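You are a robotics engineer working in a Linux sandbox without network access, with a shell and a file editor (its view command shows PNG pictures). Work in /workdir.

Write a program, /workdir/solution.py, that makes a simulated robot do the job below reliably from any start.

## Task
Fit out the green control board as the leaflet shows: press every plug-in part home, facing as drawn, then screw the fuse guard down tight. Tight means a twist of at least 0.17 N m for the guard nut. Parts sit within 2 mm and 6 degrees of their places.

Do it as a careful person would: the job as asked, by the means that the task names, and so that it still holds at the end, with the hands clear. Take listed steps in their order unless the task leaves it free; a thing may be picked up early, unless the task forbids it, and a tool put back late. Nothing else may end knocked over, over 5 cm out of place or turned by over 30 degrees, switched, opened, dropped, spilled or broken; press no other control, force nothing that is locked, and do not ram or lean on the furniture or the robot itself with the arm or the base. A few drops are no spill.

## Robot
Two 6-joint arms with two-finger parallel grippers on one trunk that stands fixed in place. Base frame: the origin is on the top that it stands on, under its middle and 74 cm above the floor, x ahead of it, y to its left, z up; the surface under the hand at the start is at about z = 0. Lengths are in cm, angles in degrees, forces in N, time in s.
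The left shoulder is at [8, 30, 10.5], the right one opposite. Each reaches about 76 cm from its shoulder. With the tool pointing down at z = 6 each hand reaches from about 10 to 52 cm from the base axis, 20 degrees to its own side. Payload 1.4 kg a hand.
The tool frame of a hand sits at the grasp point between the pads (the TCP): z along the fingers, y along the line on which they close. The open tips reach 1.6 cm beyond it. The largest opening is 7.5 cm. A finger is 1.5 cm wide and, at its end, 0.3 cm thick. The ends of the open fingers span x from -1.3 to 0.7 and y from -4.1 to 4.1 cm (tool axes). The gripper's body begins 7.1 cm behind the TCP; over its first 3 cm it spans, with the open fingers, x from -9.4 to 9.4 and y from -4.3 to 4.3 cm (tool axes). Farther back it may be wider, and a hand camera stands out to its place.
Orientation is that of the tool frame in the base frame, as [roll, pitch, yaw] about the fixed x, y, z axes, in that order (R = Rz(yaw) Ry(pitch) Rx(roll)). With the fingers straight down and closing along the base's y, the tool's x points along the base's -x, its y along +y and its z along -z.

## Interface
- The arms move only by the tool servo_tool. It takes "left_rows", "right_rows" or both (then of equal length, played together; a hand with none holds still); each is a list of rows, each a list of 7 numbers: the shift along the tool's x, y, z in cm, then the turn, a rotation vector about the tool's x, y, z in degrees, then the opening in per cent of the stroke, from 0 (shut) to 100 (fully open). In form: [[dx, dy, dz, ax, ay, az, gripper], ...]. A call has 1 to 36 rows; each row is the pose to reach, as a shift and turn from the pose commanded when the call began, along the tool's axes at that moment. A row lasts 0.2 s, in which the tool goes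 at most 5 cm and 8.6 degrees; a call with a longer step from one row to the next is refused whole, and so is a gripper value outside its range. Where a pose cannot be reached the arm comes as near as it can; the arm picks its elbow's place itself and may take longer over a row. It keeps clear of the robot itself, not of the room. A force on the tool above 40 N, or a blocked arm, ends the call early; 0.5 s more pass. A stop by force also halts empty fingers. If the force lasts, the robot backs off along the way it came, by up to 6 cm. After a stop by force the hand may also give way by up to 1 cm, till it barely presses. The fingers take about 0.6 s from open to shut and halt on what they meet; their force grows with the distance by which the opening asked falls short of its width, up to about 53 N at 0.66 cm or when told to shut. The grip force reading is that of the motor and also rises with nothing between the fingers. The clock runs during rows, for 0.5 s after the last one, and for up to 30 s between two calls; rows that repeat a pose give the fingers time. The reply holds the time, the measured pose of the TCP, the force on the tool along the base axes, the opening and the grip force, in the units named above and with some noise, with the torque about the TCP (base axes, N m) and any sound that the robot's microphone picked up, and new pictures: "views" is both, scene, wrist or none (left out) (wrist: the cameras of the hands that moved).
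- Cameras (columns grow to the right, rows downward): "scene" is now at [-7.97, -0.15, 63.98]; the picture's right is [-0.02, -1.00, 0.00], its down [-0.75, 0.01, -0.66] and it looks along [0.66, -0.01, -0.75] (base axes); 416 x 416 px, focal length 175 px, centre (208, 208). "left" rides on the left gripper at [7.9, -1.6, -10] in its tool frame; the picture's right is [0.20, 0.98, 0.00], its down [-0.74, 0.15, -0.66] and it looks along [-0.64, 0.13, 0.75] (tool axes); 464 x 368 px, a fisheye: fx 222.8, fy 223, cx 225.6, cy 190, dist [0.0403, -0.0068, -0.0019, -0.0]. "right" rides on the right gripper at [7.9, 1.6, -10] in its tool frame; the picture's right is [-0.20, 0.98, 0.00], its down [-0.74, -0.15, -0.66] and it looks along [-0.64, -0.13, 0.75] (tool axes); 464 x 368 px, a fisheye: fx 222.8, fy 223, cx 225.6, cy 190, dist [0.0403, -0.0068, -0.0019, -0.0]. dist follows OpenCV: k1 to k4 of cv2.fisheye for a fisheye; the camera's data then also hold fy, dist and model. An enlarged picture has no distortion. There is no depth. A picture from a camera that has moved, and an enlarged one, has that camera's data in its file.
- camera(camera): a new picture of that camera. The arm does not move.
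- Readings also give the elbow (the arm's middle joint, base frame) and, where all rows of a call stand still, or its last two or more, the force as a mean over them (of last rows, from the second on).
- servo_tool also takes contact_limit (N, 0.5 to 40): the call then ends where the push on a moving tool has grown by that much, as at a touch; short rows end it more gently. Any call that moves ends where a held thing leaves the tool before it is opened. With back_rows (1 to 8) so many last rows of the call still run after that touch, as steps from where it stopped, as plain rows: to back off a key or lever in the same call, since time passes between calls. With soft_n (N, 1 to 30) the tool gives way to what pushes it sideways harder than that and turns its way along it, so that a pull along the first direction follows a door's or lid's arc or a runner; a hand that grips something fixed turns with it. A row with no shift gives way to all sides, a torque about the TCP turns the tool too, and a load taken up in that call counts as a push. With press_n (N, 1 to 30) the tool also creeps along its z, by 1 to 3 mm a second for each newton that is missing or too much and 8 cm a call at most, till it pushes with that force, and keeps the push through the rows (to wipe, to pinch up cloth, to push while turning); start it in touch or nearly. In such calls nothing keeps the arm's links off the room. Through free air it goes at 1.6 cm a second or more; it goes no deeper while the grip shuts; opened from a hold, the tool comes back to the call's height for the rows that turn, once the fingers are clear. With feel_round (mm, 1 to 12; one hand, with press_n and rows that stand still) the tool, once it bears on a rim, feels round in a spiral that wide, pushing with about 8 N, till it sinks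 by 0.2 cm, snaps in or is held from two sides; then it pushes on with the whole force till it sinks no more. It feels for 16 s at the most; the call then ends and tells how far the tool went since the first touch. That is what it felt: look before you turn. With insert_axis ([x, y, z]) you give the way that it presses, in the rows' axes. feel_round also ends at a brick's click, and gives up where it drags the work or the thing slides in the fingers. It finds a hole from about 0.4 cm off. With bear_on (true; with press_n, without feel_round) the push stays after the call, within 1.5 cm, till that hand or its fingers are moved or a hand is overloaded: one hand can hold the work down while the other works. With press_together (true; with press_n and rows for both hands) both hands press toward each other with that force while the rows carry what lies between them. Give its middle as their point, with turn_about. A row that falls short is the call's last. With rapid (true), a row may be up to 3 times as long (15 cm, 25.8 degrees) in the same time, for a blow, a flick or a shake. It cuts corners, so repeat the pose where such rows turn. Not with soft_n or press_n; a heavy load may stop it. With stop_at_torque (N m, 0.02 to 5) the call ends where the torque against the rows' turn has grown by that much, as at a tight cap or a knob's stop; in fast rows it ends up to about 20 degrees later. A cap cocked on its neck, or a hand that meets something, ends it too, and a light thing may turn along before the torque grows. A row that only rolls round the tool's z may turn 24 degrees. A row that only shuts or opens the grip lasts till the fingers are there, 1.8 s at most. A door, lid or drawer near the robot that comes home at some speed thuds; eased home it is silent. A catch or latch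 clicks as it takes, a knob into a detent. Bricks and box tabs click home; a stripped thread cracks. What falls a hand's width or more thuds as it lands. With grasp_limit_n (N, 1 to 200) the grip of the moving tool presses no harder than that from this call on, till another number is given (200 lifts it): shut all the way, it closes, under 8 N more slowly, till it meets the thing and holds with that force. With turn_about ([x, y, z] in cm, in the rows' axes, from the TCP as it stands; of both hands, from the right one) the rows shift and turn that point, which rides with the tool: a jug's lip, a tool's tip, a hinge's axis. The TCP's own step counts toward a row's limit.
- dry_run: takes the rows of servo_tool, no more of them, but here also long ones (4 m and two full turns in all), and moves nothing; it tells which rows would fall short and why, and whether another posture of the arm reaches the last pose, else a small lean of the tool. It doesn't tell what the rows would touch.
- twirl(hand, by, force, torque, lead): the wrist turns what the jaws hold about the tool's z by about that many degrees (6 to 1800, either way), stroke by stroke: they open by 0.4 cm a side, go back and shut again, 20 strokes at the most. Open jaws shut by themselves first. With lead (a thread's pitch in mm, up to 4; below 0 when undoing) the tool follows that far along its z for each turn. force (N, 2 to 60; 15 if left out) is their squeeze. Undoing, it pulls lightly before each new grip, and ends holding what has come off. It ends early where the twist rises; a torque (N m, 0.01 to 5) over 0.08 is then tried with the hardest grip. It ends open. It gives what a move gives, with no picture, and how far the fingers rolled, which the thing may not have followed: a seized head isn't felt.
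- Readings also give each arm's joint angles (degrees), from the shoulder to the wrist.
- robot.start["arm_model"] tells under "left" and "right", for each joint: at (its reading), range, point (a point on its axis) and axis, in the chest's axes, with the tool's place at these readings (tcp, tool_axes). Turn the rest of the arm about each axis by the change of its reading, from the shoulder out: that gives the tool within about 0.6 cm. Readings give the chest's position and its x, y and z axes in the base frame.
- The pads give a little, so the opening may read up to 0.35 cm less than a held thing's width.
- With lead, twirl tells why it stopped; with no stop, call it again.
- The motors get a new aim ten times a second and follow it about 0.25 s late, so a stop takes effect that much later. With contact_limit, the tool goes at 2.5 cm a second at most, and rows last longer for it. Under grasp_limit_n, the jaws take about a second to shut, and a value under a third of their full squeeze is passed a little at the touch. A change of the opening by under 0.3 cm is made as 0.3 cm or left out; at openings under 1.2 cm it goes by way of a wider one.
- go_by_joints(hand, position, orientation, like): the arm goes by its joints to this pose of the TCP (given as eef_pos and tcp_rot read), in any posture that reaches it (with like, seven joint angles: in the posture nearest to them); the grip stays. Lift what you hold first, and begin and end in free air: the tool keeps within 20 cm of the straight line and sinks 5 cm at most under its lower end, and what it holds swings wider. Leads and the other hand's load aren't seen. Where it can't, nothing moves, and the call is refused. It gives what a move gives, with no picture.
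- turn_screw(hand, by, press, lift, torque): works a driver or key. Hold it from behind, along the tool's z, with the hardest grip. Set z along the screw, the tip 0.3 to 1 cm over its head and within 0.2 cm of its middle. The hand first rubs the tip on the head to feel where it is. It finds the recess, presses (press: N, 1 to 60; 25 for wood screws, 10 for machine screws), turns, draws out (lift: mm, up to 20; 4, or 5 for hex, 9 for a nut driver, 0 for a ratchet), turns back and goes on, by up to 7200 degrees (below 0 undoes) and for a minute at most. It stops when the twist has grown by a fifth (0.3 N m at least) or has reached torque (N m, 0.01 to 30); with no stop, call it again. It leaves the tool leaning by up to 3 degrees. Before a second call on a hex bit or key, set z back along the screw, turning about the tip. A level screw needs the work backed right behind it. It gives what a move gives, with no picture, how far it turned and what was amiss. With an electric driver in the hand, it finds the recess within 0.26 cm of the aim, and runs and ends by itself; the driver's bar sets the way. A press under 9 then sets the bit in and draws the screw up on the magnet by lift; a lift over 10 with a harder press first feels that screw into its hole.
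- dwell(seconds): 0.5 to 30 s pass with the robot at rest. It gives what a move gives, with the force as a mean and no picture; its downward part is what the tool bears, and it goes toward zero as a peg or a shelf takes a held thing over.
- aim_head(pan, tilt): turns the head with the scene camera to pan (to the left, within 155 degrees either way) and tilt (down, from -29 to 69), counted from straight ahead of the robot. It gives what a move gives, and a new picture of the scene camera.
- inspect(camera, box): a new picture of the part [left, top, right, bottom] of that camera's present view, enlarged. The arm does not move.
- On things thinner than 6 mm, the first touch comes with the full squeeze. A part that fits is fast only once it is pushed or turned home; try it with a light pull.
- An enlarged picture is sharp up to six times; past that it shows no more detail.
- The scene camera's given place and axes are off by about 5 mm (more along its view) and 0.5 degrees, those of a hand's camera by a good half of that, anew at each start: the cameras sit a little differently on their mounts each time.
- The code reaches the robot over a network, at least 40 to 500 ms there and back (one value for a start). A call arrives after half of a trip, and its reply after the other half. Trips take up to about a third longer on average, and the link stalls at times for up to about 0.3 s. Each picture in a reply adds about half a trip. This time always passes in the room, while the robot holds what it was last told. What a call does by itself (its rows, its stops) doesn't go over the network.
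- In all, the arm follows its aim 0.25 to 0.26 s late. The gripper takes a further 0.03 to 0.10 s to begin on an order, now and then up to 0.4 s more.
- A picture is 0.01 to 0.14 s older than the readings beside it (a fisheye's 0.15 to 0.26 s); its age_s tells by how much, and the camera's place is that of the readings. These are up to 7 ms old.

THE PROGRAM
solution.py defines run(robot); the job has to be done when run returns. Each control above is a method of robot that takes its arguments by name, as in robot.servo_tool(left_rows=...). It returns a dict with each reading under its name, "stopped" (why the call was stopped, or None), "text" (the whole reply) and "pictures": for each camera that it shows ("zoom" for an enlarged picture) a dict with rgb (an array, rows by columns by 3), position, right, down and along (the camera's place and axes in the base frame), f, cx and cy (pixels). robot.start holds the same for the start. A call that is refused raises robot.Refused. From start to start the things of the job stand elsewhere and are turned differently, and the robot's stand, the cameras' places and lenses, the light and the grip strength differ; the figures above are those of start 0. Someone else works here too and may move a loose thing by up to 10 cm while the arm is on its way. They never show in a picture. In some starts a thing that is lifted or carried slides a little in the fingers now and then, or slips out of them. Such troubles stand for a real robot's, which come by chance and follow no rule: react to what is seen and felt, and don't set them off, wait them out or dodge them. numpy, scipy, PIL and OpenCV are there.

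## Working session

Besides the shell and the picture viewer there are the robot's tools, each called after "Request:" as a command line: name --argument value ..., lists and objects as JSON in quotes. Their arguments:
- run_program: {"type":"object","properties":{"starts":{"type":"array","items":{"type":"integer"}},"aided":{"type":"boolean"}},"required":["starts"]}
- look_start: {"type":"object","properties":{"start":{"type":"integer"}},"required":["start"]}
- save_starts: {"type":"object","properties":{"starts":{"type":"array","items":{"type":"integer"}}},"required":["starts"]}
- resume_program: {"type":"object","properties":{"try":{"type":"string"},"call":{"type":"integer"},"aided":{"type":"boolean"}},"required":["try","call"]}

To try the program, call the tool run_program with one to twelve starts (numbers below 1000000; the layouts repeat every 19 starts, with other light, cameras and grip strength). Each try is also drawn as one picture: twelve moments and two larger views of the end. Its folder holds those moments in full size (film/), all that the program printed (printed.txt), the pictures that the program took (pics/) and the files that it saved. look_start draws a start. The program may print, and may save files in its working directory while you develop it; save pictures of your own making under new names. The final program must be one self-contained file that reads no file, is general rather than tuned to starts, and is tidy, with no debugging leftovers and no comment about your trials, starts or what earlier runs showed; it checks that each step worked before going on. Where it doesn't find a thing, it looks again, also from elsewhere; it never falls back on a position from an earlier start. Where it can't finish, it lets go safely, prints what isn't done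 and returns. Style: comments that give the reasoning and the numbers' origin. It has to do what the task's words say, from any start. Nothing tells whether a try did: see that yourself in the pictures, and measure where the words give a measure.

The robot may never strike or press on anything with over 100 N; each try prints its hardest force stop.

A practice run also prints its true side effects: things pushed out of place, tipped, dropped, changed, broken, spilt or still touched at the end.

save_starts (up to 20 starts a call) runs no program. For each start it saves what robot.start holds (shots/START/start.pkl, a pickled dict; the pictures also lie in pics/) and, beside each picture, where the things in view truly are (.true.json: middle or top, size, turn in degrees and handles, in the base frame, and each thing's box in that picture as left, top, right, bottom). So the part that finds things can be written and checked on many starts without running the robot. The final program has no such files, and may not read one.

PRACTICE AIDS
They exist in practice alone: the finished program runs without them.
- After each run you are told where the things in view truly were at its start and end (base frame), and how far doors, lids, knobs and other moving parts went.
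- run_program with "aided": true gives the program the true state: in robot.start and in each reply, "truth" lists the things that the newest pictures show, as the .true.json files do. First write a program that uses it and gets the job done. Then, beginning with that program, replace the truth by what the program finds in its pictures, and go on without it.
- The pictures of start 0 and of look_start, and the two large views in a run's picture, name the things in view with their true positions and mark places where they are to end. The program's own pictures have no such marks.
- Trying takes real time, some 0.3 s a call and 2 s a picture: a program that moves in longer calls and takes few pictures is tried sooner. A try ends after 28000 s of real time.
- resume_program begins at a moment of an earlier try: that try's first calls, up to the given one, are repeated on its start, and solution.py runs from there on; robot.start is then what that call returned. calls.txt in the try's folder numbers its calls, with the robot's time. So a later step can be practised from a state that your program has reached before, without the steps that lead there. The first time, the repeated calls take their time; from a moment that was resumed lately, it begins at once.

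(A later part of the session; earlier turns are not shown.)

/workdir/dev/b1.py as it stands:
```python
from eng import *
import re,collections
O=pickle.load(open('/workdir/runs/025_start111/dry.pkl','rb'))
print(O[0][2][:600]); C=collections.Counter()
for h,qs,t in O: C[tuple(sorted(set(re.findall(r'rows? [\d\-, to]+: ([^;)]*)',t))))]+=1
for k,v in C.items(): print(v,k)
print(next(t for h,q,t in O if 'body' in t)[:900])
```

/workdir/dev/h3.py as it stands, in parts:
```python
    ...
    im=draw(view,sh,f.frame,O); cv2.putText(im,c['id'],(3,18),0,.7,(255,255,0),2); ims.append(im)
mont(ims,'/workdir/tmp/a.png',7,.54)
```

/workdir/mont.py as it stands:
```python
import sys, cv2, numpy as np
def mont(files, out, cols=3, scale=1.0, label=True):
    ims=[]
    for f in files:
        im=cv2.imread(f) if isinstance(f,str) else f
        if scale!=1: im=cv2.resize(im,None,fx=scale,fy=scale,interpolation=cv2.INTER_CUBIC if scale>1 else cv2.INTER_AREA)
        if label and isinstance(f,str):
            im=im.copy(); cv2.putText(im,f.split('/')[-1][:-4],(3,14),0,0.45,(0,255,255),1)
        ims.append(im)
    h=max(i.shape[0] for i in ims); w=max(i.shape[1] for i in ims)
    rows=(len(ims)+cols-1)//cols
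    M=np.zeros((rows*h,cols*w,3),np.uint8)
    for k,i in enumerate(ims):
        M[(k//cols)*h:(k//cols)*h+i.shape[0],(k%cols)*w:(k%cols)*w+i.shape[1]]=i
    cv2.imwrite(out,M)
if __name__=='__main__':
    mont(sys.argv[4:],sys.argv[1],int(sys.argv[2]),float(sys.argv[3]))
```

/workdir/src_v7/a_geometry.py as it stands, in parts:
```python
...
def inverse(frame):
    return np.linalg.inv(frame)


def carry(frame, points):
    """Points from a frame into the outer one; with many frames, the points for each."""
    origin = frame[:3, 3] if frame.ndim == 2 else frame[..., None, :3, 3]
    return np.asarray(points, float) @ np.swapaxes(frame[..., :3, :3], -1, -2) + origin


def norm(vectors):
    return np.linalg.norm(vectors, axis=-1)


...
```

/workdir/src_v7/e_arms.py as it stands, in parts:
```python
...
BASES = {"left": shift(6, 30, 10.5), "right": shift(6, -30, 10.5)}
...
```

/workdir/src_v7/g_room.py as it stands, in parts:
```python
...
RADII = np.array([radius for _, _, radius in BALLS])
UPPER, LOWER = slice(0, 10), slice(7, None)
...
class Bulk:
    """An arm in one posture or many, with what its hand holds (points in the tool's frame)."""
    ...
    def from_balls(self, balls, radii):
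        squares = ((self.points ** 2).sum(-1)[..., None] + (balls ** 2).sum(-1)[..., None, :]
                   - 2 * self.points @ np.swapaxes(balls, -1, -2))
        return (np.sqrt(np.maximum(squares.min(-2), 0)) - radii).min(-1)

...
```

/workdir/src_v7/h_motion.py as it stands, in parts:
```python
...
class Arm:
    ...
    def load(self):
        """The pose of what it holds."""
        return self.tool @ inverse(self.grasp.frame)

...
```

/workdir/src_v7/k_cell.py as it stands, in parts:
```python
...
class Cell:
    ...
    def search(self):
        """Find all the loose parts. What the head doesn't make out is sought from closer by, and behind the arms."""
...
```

```bash
cd /workdir/dev; cat ../tmp/x8.py; cat eng.py; cat ed.py; python b1.py; cat ../src/e_arms.py | sed -n 1,81p
```

```text
def run(robot):
    import pickle
    cell=Cell(robot); rng=np.random.default_rng(1); out=[]
    for arm in cell.arms:
        arm.find_aim(); arm.glide(arm.joints-[0,20,0,0,0,0]); arm.glide(AWAY)
    for arm in cell.arms:
        s=np.sign(arm.base[1,3]); q0=np.array([-45*s,0,85,70,0,0.])
        for k in range(4):
            arm.glide(q0+rng.normal(size=6)*[15,5,10,10,20,50]*(k<3)); r=[arm.read]
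            for _ in range(3): cell.link.call('dwell',seconds=0.5); r.append(arm.read)
            trace('creep',*np.diff(r,axis=0))
        n=0
        for _ in range(6000):
            p=rng.uniform((0,-26,1.7),(17,24,6))*[1,s,1]; a=rng.uniform(0,360)
            tool=pose(spin(rng.uniform(0,35)*spin(a*Z)@X)@spin(rng.uniform(0,360)*Z)@spin(180*Y),p)
            path=arm.joints_for(np.array([shift(9,0,8)@tool,shift(4,0,4)@tool,tool]))
            if arm.leeway(path).min()<3: continue
            b=Bulk(arm.base,path[-1],3.0); pts=b.points
            near=min(norm(pts[:,:2]).min(),norm(pts[:,:2]-[6,-30*s]).min()-3,norm(pts[:,:2]-[6,30*s]).min()-3)
            if not 2<near<8: continue
            qs=np.vstack([np.linspace(arm.aim,path[0],9)[1:],np.linspace(path[0],path[1],4)[1:],np.linspace(path[1],path[2],11)[1:]])
            steps=inverse(arm.tool_at(arm.aim))@arm.tool_at(qs)
            rows=np.c_[steps[:,:3,3],spin_of(steps),np.full(len(qs),40.)]
            try: r=robot.dry_run(**{arm.name+'_rows':rows.round(3).tolist()}); out.append((arm.name,qs,r['text']))
            except robot.Refused as e: out.append((arm.name,qs,'REFUSED '+str(e)))
            n+=1
            if n==170: break
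        pickle.dump(out,open('dry.pkl','wb'))
        arm.glide(AWAY)
import glob,os,sys,pickle,json,time
os.environ['OMP_NUM_THREADS']='1'; os.environ['OPENBLAS_NUM_THREADS']='1'
TRACE=[None]
def trace(*a):
    if TRACE[0]: TRACE[0](' '.join(('%.2f'%x if isinstance(x,(float,np.floating)) else np.array2string(x,precision=2,suppress_small=True,max_line_width=200) if isinstance(x,np.ndarray) else str(x)) for x in a))
for _f in sorted(glob.glob('/workdir/src/*.py')): exec(compile(open(_f).read(),_f,'exec'),globals())
sys.path.insert(0,'/workdir')
from mont import mont
np.set_printoptions(precision=3,suppress=True,linewidth=170)
def campose(p):
    u,_,v=np.linalg.svd(np.array([p['right'],p['down'],p['along']],float).T); return pose(u@v,p['position'])
def toolpose(r,h): return pose(Rotation.from_euler('xyz',r[h+'_tcp_rot'],degrees=True).as_matrix(),r[h+'_eef_pos'])
def draw(view,shape,frame,others=(),fit=None,s=1,gamma=0.75):
    im=np.clip(view.rgb*0.5,0,1)**gamma*255; im=cv2.resize(im[:,:,::-1].astype('uint8'),None,fx=s,fy=s,interpolation=cv2.INTER_CUBIC)
    if shape is None: return im
    o=Outline(view,shape,frame,others,5)
    if len(o.points):
        o.seek(frame,3); m=o.misses(frame)
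        for u,t,e in zip(view.project(carry(frame,o.points)),o.trust,m):
            c=(0,255,0) if t>.3 and abs(e)<1.2 else (0,255,255) if t>.3 else (0,0,255)
            cv2.circle(im,tuple((((u+.5)*s-.5)*16).astype(int)),14,c,-1,cv2.LINE_AA,4)
    return im
def devgrey(rgb):
    a=rgb.reshape(-1,3).astype(float); v=a.mean(1); s=(a.max(1)-a.min(1))/(a.max(1)+1)
    m=(v>75)&(v<190)&(s<0.22)
    return np.median(a[m],0)
def watchdog(seconds):
    import threading,faulthandler
    def bite():
        time.sleep(seconds); faulthandler.dump_traceback(file=open('watchdog.txt','w')); os._exit(3)
    threading.Thread(target=bite,daemon=True).start()
def trace_fit(*a): pass
trace_view=trace_keep=trace_fit
trace_trouble=trace_play=trace_run=trace_off=trace_fit
def sub(f,*pairs):
    s=open('/workdir/src/'+f).read()
    for a,b in pairs:
        assert a in s,(f,a); s=s.replace(a,b)
    open('/workdir/src/'+f,'w').write(s)
def between(f,a,b,new):
    """replace from the start of marker a up to (not including) marker b"""
    s=open('/workdir/src/'+f).read(); i=s.index(a); j=s.index(b,i+1) if b else len(s); open('/workdir/src/'+f,'w').write(s[:i]+new+s[j:])
every row is in reach
225 ()
110 ("the arm would meet the robot's body",)
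5 ('the arm would meet the other arm',)
left hand would fall short: row 15, 16, 17, 18, 19, 20, 21 (row 15: the arm would meet the robot's body; short by 0.4 cm and 0.0 degrees; another posture of the arm reaches the last pose)


# ----------------------------------------------------------------------------------------------
# The arms' geometry, from robot.start["arm_model"]. Joint angles here count from a straight arm
# that points up; the readings' third joint, which is fixed, is left out.
# ----------------------------------------------------------------------------------------------

BASES = {"left": shift(6, 30, 10.5), "right": shift(6, -30, 10.5)}
SHOULDER, UPPER_ARM, FOREARM, WRIST = 2.0, 26.4, 25.22, 7.43
TOOL = np.array([4.4, 0.0, 16.59])
# The elbow is kept bent by 14 degrees or more, as a straight arm can't be steered outward.
LIMITS = np.array([[-125, -88, 14, -74.3, -88, -118], [125, 118, 161.3, 101.7, 88, 118]])
AXES = [Z, Y, Y, Y, -X, Z]
LINKS = [(0, 0, 0), (SHOULDER, 0, 0), (0, 0, UPPER_ARM), (0, 0, FOREARM), (0, 0, WRIST), (0, 0, 0)]


def links(base, joints):
    """The poses of the six links and of the tool, for one set of joint angles or many."""
    joints = np.radians(joints)
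    frame, frames = base, []
    for i, (axis, link) in enumerate(zip(AXES, LINKS)):
        across = np.cross(np.eye(3), axis)
        step = np.zeros(joints.shape[:-1] + (4, 4)) + pose(None, link)
        a = joints[..., i, None, None]
        step[..., :3, :3] += np.sin(a) * across + (1 - np.cos(a)) * (across @ across)
        frame = frame @ step
        frames.append(frame)
    return frames + [frame @ pose(None, TOOL)]


def tool_at(base, joints):
    return links(base, joints)[-1]


def joints_for(base, tool):
    """The joint angles for one pose of the tool or many, with the elbow up; nan beyond reach."""
    tool = inverse(base) @ tool
    x, z = tool[..., :3, 0], tool[..., :3, 2]
    wrist = tool[..., :3, 3] - tool[..., :3, :3] @ TOOL
    pan = np.arctan2(wrist[..., 1], wrist[..., 0])
    ahead = np.stack([np.cos(pan), np.sin(pan), 0 * pan], -1)
    side = np.cross(Z, ahead)
    swerve = (z * side).sum(-1)
    along = unit(z - swerve[..., None] * side)
    end = wrist - WRIST * along
    out, up = (end * ahead).sum(-1) - SHOULDER, end[..., 2]
    bend = (out ** 2 + up ** 2 - UPPER_ARM ** 2 - FOREARM ** 2) / (2 * UPPER_ARM * FOREARM)
    elbow = np.arccos(np.where(np.abs(bend) < 1, bend, np.nan))
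    lift = np.arctan2(out, up) - np.arctan2(FOREARM * np.sin(elbow), UPPER_ARM + FOREARM * np.cos(elbow))
    nod = (np.arctan2((along * ahead).sum(-1), along[..., 2]) - lift - elbow + np.pi) % (2 * np.pi) - np.pi
    level = np.cross(side, along)
    roll = np.arctan2((x * np.cross(z, level)).sum(-1), (x * level).sum(-1))
    return np.degrees(np.stack([pan, lift, elbow, nod, np.arcsin(np.clip(swerve, -1, 1)), roll], -1))


def levers(joints):
    """The lever, in m, with which the hand's weight pulls each joint forward."""
    frames = links(np.eye(4), joints)
    hand = (frames[5] + frames[6])[..., :3, 3] / 2
    return np.stack([(np.cross(Z, hand - frame[..., :3, 3]) * (frame[..., :3, :3] @ axis)).sum(-1)
                     for frame, axis in zip(frames, AXES)], -1) / 100


def leeway(joints):
    """How many degrees the joint that is nearest to a limit has left.

    With the wrist over the base, a pose no longer tells which way the arm faces; 5 cm from there counts as a limit.
    """
    out = SHOULDER + np.sin(np.radians(np.cumsum(joints[..., 1:4], -1))) @ [UPPER_ARM, FOREARM, WRIST]
    left = np.minimum(joints - LIMITS[0], LIMITS[1] - joints).min(-1)
    return np.nan_to_num(np.minimum(left, 3 * (out - 5)), nan=-99.0)


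def camera_pose(picture):
    u, _, v = np.linalg.svd(np.array([picture["right"], picture["down"], picture["along"]], float).T)
    return pose(u @ v, picture["position"])


def read_pose(reading, hand):
    rotation = Rotation.from_euler("xyz", reading[hand + "_tcp_rot"], degrees=True).as_matrix()
    return pose(rotation, reading[hand + "_eef_pos"])
```

```bash
cd /workdir/dev; cat > b2.py <<'E'
from eng import *
import re
O=pickle.load(open('/workdir/runs/025_start111/dry.pkl','rb'))
free=[];bad=[]
for h,qs,t in O:
    m=re.search(r'row (\d+): the arm would meet the robot',t)
    if 'other arm' in t: continue
    k=int(m.group(1))-1 if m else len(qs)
    free+= [(h,q) for q in qs[8:k]]
    if m: bad.append((h,qs[k],qs[k-1],t))
P=np.concatenate([Bulk(BASES[h],q,3.0).points for h,q in free])
B=[(h,Bulk(BASES[h],q,3.0)) for h,q,_,_ in bad]
pickle.dump((free,bad),open('/workdir/tmp/fb.pkl','wb'))
ims=[]
for z0,z1 in((0,3),(3,6),(6,9),(9,12),(12,15),(15,19),(19,23),(23,30)):
    im=np.full((700,300,3),255,np.uint8)
    f=lambda p:(int((p[0]+10)*9),int((39-p[1])*9))
    for p in P[(P[:,2]>z0)&(P[:,2]<=z1)]: cv2.circle(im,f(p),1,(200,200,200),-1)
    for h,b in B:
        cs=np.array([[0,0],[6,30],[6,-30]]); d=norm(b.points[:,None,:2]-cs)-[0,2,2]; i,j=np.unravel_index(d.argmin(),d.shape); p=b.points[i]
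        if z0<p[2]<=z1: cv2.circle(im,f(p),2,(0,0,255),-1)
    for c,r in(((0,0),6),((0,0),4),((6,30),6),((6,-30),6)): cv2.circle(im,f(c),r*9,(255,0,0),1)
    cv2.putText(im,'%d-%d'%(z0,z1),(2,15),0,.5,0); ims.append(im)
cv2.imwrite('/workdir/tmp/a.png',np.hstack([i[:,:230] for i in ims]))
E
python b2.py
```

```text
(no output)
```

View /workdir/tmp/a.png

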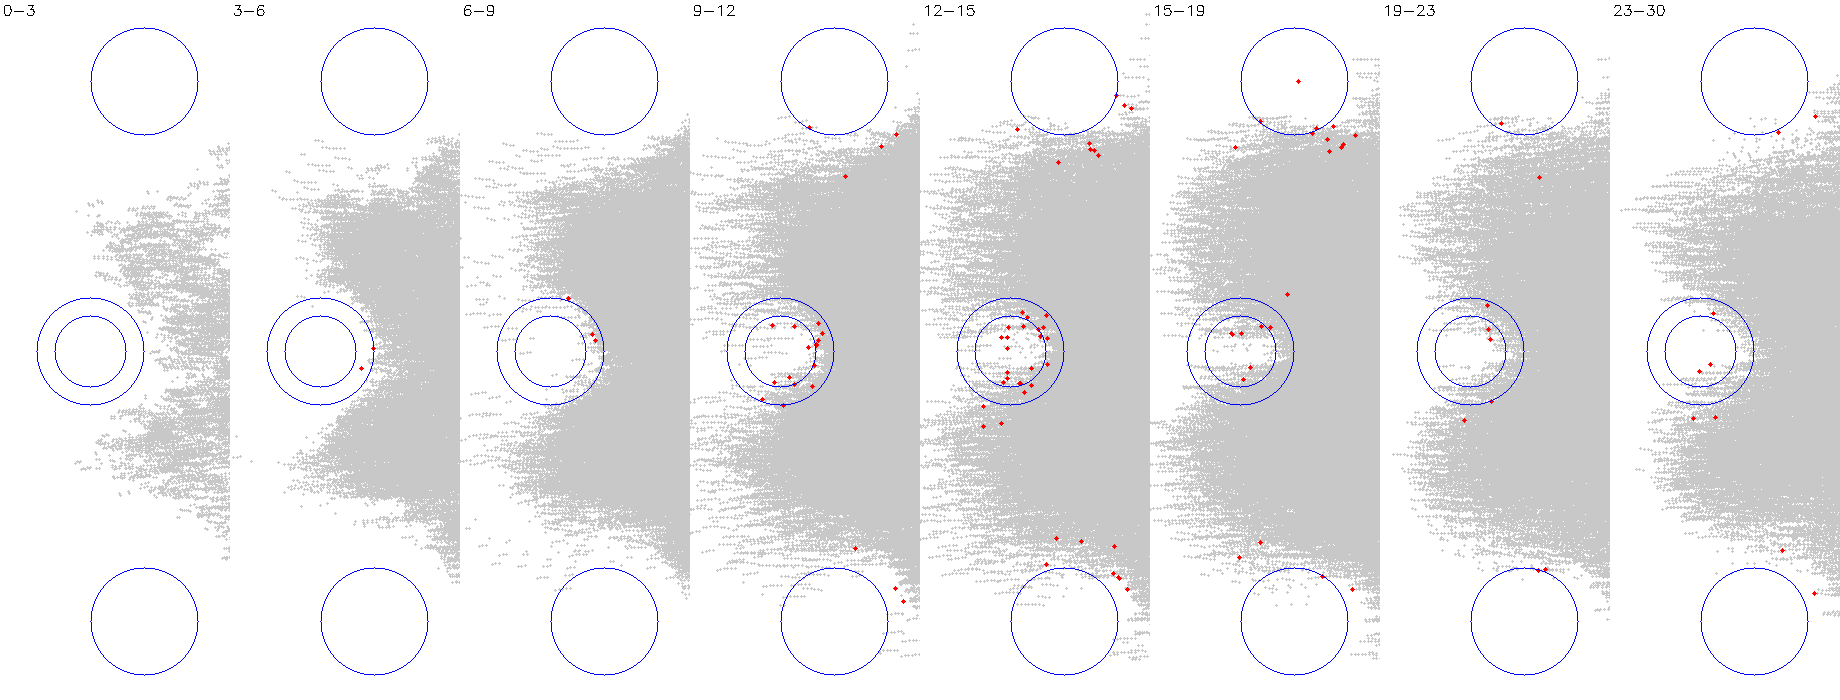

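```bash
cd /workdir/dev; cat > b3.py <<'E'
from eng import *
free,bad=pickle.load(open('/workdir/tmp/fb.pkl','rb'))
def feats(h,q):
    b=Bulk(BASES[h],q,3.0); s=1 if h=='left' else -1; p=b.points
    i=norm(p[:,:2]).argmin()
    lo=p[p[:,2]<18]
    return [norm(p[i,:2]),p[i,2],norm(lo[:,:2]-[6,30*s]).min(),norm(lo[:,:2]-[6,-30*s]).min(),b.from_balls(b.balls[UPPER],RADII[UPPER]),(norm(b.balls[LOWER,:2])-RADII[LOWER]).min(),*carry(inverse(b.tool),p[i])]
F=np.array([feats(h,q) for h,q in free]); B=np.array([feats(h,q) for h,q,_,_ in bad])
np.set_printoptions(precision=1)
for b,(h,q,_,t) in sorted(zip(B.tolist(),bad),key=lambda x:x[0][0]):
    if b[0]>4: print(h[0],np.array(b),q.round(0),re.search(r'short by ([\d.]+)',t).group(1) if (re:=__import__('re')) else '') if 0 else print(h[0],np.array(b),q.round(0))
print(np.histogram(F[:,0],np.arange(0,10))[0],np.histogram(B[:,0],np.arange(0,10))[0])
print(np.histogram(F[:,4],np.arange(-3,6))[0],np.histogram(B[:,4],np.arange(-3,6))[0])
E
python b3.py
```

```text
l [ 4.  10.  33.7 17.1  5.6 -0.6 -9.6 -4.4 -6. ] [-93.  33.  68.  90.  15.  84.]
l [ 4.2 11.5  9.8 28.6  3.6  6.3 -7.5 -4.4 -6. ] [-82.  -5. 116.  62. -11.  -3.]
r [ 4.2 10.1 21.2 18.1  6.8  0.2  0.9  4.4 -9.2] [ 91.  32.  79.  81. -18.  -7.]
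l [ 4.2 14.1 18.8 19.4  7.4  5.3  6.5 -3.7 -8.2] [-82.  15.  89.  72.  -4. -21.]
l [ 4.2 10.6 12.6 26.5  6.   7.2 -9.6 -4.4 -6. ] [-80.   1. 113.  58.  -9.  26.]
r [ 4.3 15.1 24.7 13.9  6.  -0.4  0.9  4.4 -9.2] [ 92.  28.  70.  81.  -0. -28.]
l [ 4.4 13.9 11.4 25.8  5.3  6.6 -3.3 -4.4 -6. ] [-81.  -8. 113.  57. -10. -16.]
r [ 4.4  9.3 17.2 25.   6.5  7.4 -9.6  4.4 -6. ] [ 77.  15.  99.  75.  11. -44.]
r [  4.4  25.1  32.2  16.8   8.7  -0.3  -8.    3.6 -20. ] [ 92.  21.  86.  59.  23. -67.]
r [ 4.5 14.8 28.8 18.5  7.5  9.8  8.6 -3.7 -8.2] [71. 20. 94. 68. 21. 94.]
r [ 4.5 12.1 12.8 25.5  5.8  6.5 -3.3  4.4 -6. ] [ 80.   4. 104.  70.  12.   7.]
l [ 4.5 12.4 29.9 15.5  6.6 -3.6  0.9 -4.4 -9.2] [-101.   31.   73.   74.   13.   51.]
l [ 4.5 12.2 14.4 23.7  7.2  5.2  0.9 -4.4 -6. ] [-83.   5. 100.  71.   2. -22.]
r [  4.9  14.2  17.8  28.2   6.    6.1   4.    2.6 -12.8] [ 81.  12. 104.  81.  -5.  59.]
l [  4.9  23.5   6.3  33.    0.7   1.1  -8.    3.6 -20. ] [-101.   -9.  119.   74.   10.   23.]
r [ 5.   5.7 16.1 24.3  7.4  9.7  0.5  1.8  1.6] [72. 10. 98. 74. 20. 27.]
l [ 5.1  8.4  9.2 29.4  2.2  6.7 -7.5 -4.4 -6. ] [-80.   7. 109.  79. -16. -15.]
l [ 5.1 11.1 15.3 22.7  8.8  7.1  0.9 -4.4 -6. ] [-80.  -2. 110.  49.  -6.  -7.]
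r [ 5.2  6.4 20.5 18.4  6.   5.5  0.5  1.8  1.6] [ 80.  19.  82.  79.  22. -28.]
r [ 5.3 11.6 24.  17.9  7.2  5.  -5.4  4.4 -6. ] [ 81.  19.  87.  72.  18. -52.]
r [ 5.3 11.2 13.1 28.4  6.9  6.5 -1.2  4.4 -6. ] [ 81.  -0. 109.  72.   5.  38.]
r [  5.4  19.3  30.1  15.4   6.7  -0.7  -3.2   3.6 -20. ] [ 93.  31.  80.  73. -25. -58.]
r [ 5.7 12.1 26.9 13.6  8.1  1.  -1.2  4.4 -9.2] [ 89.  23.  84.  61.  13. -45.]
r [ 5.7  9.4 10.9 36.2  5.5  4.3 -9.6 -4.4 -6. ] [114.  -9. 119.  78. -16. -41.]
l [ 6.   3.9 16.7 22.3  7.4  9.7  0.5 -1.8  1.6] [-72.  11.  99.  63. -27.  11.]
r [ 6.1  9.9 14.8 36.   8.3  4.7  0.9  4.4 -6. ] [ 95. -21. 128.  63.  -9.  93.]
l [  6.2  19.9  33.9   9.5   9.3  -2.5  -0.8  -3.6 -20. ] [-96.  29.  79.  48.  14.  57.]
l [ 6.2  8.8 15.2 32.8  7.8  6.1 -1.2 -4.4 -6. ] [-84.  -9. 124.  62. -10. -61.]
l [  6.6  13.7  32.7   7.7   7.9   5.   10.7  -3.7 -12.7] [-81.  38.  57.  66.   2. -17.]
l [  6.9  14.5  37.3  11.1   9.5   4.3  10.7   3.7 -12.7] [-83.  25.  80.  50.  -2. -73.]
l [  7.6  23.5  39.6  10.8   8.   -3.2  -3.2  -3.6 -20. ] [-100.   32.   69.   63.    9.   80.]
l [  7.6  25.6  38.7  12.1   7.7   0.2  -8.   -3.6 -20. ] [-91.  30.  68.  71.  -4.  88.]
r [  7.8  19.4  11.   38.4   5.2  14.8  10.7   3.7 -12.7] [ 65. -24. 124.  82.   1.  82.]
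r [ 8.1 15.  10.9 38.7  5.5 16.9 10.7  3.7 -8.2] [ 59. -26. 135.  66.  17.  76.]
r [  8.2  16.6  36.3  11.7   7.1   8.7  10.7  -3.7 -12.7] [74. 40. 57. 69. 16. 55.]
l [  8.6  18.4   8.1  39.3   2.5  13.5  10.7  -3.7 -12.7] [-72. -30. 128.  85.  -1. -95.]
l [  8.7  23.2   9.1  37.2   3.2   6.1  -8.    3.6 -20. ] [-88. -13. 121.  87.  10.  45.]
l [  8.9  14.4  38.1  12.1   9.    4.4  10.7   3.7 -12.7] [-83.  26.  77.  57.   7. -81.]
l [  9.   12.9  10.7  39.6   4.6   9.9  10.7  -3.7 -12.7] [-77. -15. 120.  89.  21. -89.]
l [  9.   21.1  40.4   8.4   8.6  -0.6  -8.   -3.6 -20. ] [-92.  35.  66.  61.  14. 104.]
l [  9.1  25.3  32.9   9.4   8.5   0.9  -3.2  -3.6 -20. ] [-89.  27.  73.  59. -18.  49.]
l [  9.2  18.3   9.1  37.5   3.7  20.   10.7  -3.7 -12.7] [-50. -33. 129.  82.   2. -89.]
l [ 9.3  9.8 11.5 38.9  6.2 11.7  0.9 -4.4 -6. ] [-74. -23. 136.  61. -20. -75.]
r [  9.3  25.1   9.3  34.2   3.9   7.5  -3.2   3.6 -20. ] [ 80.  -7. 114.  85.   3.  39.]
r [ 9.5 13.8  8.  37.6  4.3 12.4 -9.6 -4.4 -6. ] [ 82. -45. 140.  58.   6. -60.]
l [  9.6  14.4  39.6   9.1   7.8   1.6   9.1   3.7 -10.8] [-88.  34.  61.  69.   3. -72.]
r [ 9.9  7.2 31.8  9.1  9.1  3.7  0.9  4.4 -6. ] [ 84.  30.  79.  53.  28. -47.]
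r [ 9.9 13.8  8.6 37.1  3.5 11.5 -9.6 -4.4 -6. ] [ 78. -34. 131.  70.  11. -55.]
r [10.  13.  34.3  7.5  5.3 -1.4  6.5  3.7 -8.2] [ 95.  45.  43.  85.   3. -41.]
l [10.1  8.8  9.8 35.4  4.5 10.  -3.3 -4.4 -6. ] [-75. -11. 126.  70. -11. -43.]
r [10.6 12.4  7.9 37.7  3.8 12.3 -9.6 -4.4 -6. ] [ 84. -45. 143.  55.  -6. -60.]
l [11.  15.8  8.7 39.   3.3  9.7 -9.6  4.4 -9.2] [-84. -28. 125.  83.   4.  62.]
l [ 11.3  24.9  39.5   9.2   7.2   2.3  -0.8   3.6 -20. ] [ -87.   35.   61.   75.    1. -104.]
l [11.9 15.8  7.5 41.5  2.1 10.2 -9.6  4.4 -9.2] [-90. -33. 127.  87.   4.  68.]
l [12.   3.7  5.8 38.7  1.3 19.2 -0.5 -1.8  1.6] [-52. -21. 135.  62. -32. -30.]
l [ 12.1  15.2   7.5  42.6   1.8  16.6  10.7  -3.7 -12.7] [-60. -27. 126.  86.  14. -73.]
r [ 12.5  16.6   7.7  38.1   2.2  22.7  10.7  -3.7 -12.7] [ 38. -30. 129.  86.  -6. 100.]
r [ 12.6  15.4   7.7  38.4   2.2  21.6  10.7  -1.2 -12.7] [ 43. -32. 127.  89. -14. 100.]
l [13.1 15.3  8.2 42.2  3.4 18.1  8.6 -3.7 -8.2] [-57. -41. 134.  71. -10. -62.]
l [13.1 18.2  8.9 42.7  3.3 23.5 10.7 -3.7 -8.2] [-30. -22. 126.  83. -16. -51.]
r [13.3 14.   7.9 38.9  2.8 11.3 -9.6  2.2 -9.2] [ 75. -24. 126.  79.  -5. -46.]
r [13.6 16.1  7.4 39.6  2.3 24.5 10.7 -3.7 -8.2] [ 28. -39. 129.  84.   3. 103.]
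l [13.6 12.3  8.4 43.6  2.9 18.3 10.7 -3.7 -8.2] [-55. -29. 129.  77.   3. -58.]
l [13.7 12.   8.9 40.7  3.4 12.8 -9.6  4.4 -9.2] [-73. -27. 132.  78.   5.  75.]
r [13.9  9.9 10.  39.9  4.3 14.  -9.6 -4.4 -6. ] [ 68. -26. 131.  75.  -0. -77.]
l [14.  12.8  9.1 41.   3.6 14.2 -9.6  4.4 -9.2] [-69. -30. 133.  75.   1.  81.]
l [ 14.3  22.    5.9  44.1   0.7  12.4  -0.8  -3.6 -20. ] [-75. -27. 130.  84.  25. -64.]
l [14.3 18.5  0.5 41.2 -3.8 15.7 -9.6 -4.4 -6. ] [-67. -42. 122.  85.  -1.  -4.]
r [ 14.3  13.6   8.1  40.    2.3  23.   10.7  -3.7 -12.7] [ 33. -23. 128.  88. -14. 105.]
l [14.8 12.6  6.1 41.8  0.9 14.2 -9.6 -4.4 -9.2] [-68. -29. 131.  75.   8.  37.]
r [14.9 16.   7.6 43.9  1.9 23.8 10.7  3.7 -8.2] [ 28. -25. 126.  84.   6.  48.]
l [15.1 16.1  8.1 40.6  2.8 25.  10.7  3.7 -8.2] [-17. -35. 133.  80. -14. -78.]
l [15.5 14.7  6.7 41.5  1.8 14.4 -9.6  2.2 -6. ] [-69. -33. 123.  90.   0.  59.]
l [15.6 16.2  9.1 40.6  3.3 24.8 10.7 -1.2 -8.2] [-20. -18. 126.  86. -10. -68.]
r [ 16.3  17.5   6.5  45.6   1.5  18.   10.7   3.7 -12.7] [ 56. -35. 126.  85. -11.  55.]
l [16.6 14.   5.8 46.1  1.1 24.8 10.7 -3.7 -8.2] [-24. -42. 133.  74. -10. -38.]
r [16.9 15.3  7.4 44.3  1.8 25.  10.7  3.7 -8.2] [ 16. -29. 126.  84.   2.  51.]
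l [17.  13.7  5.6 43.5  1.1 19.7  0.9 -4.4 -6. ] [-49. -22. 124.  85. -10. -32.]
r [17.  19.   5.9 46.   0.7 22.3 10.7  3.7 -8.2] [ 40. -31. 126.  89.  13.  40.]
l [19.5 11.6  8.1 44.8  2.8 21.2 -9.6 -4.4 -6. ] [-45. -33. 130.  80.  -2.  70.]
l [20.1 17.1  7.2 46.8  2.  24.6 -9.6 -4.4 -6. ] [-22. -35. 127.  85. -29.  75.]
[  8  27  99 165 310 447 460 461 387] [ 1  4  8 16 15  9  6  3  6]
[  0   5  61 100 130 165 234 270] [ 0  0  0  4  8 12 13  6]
```

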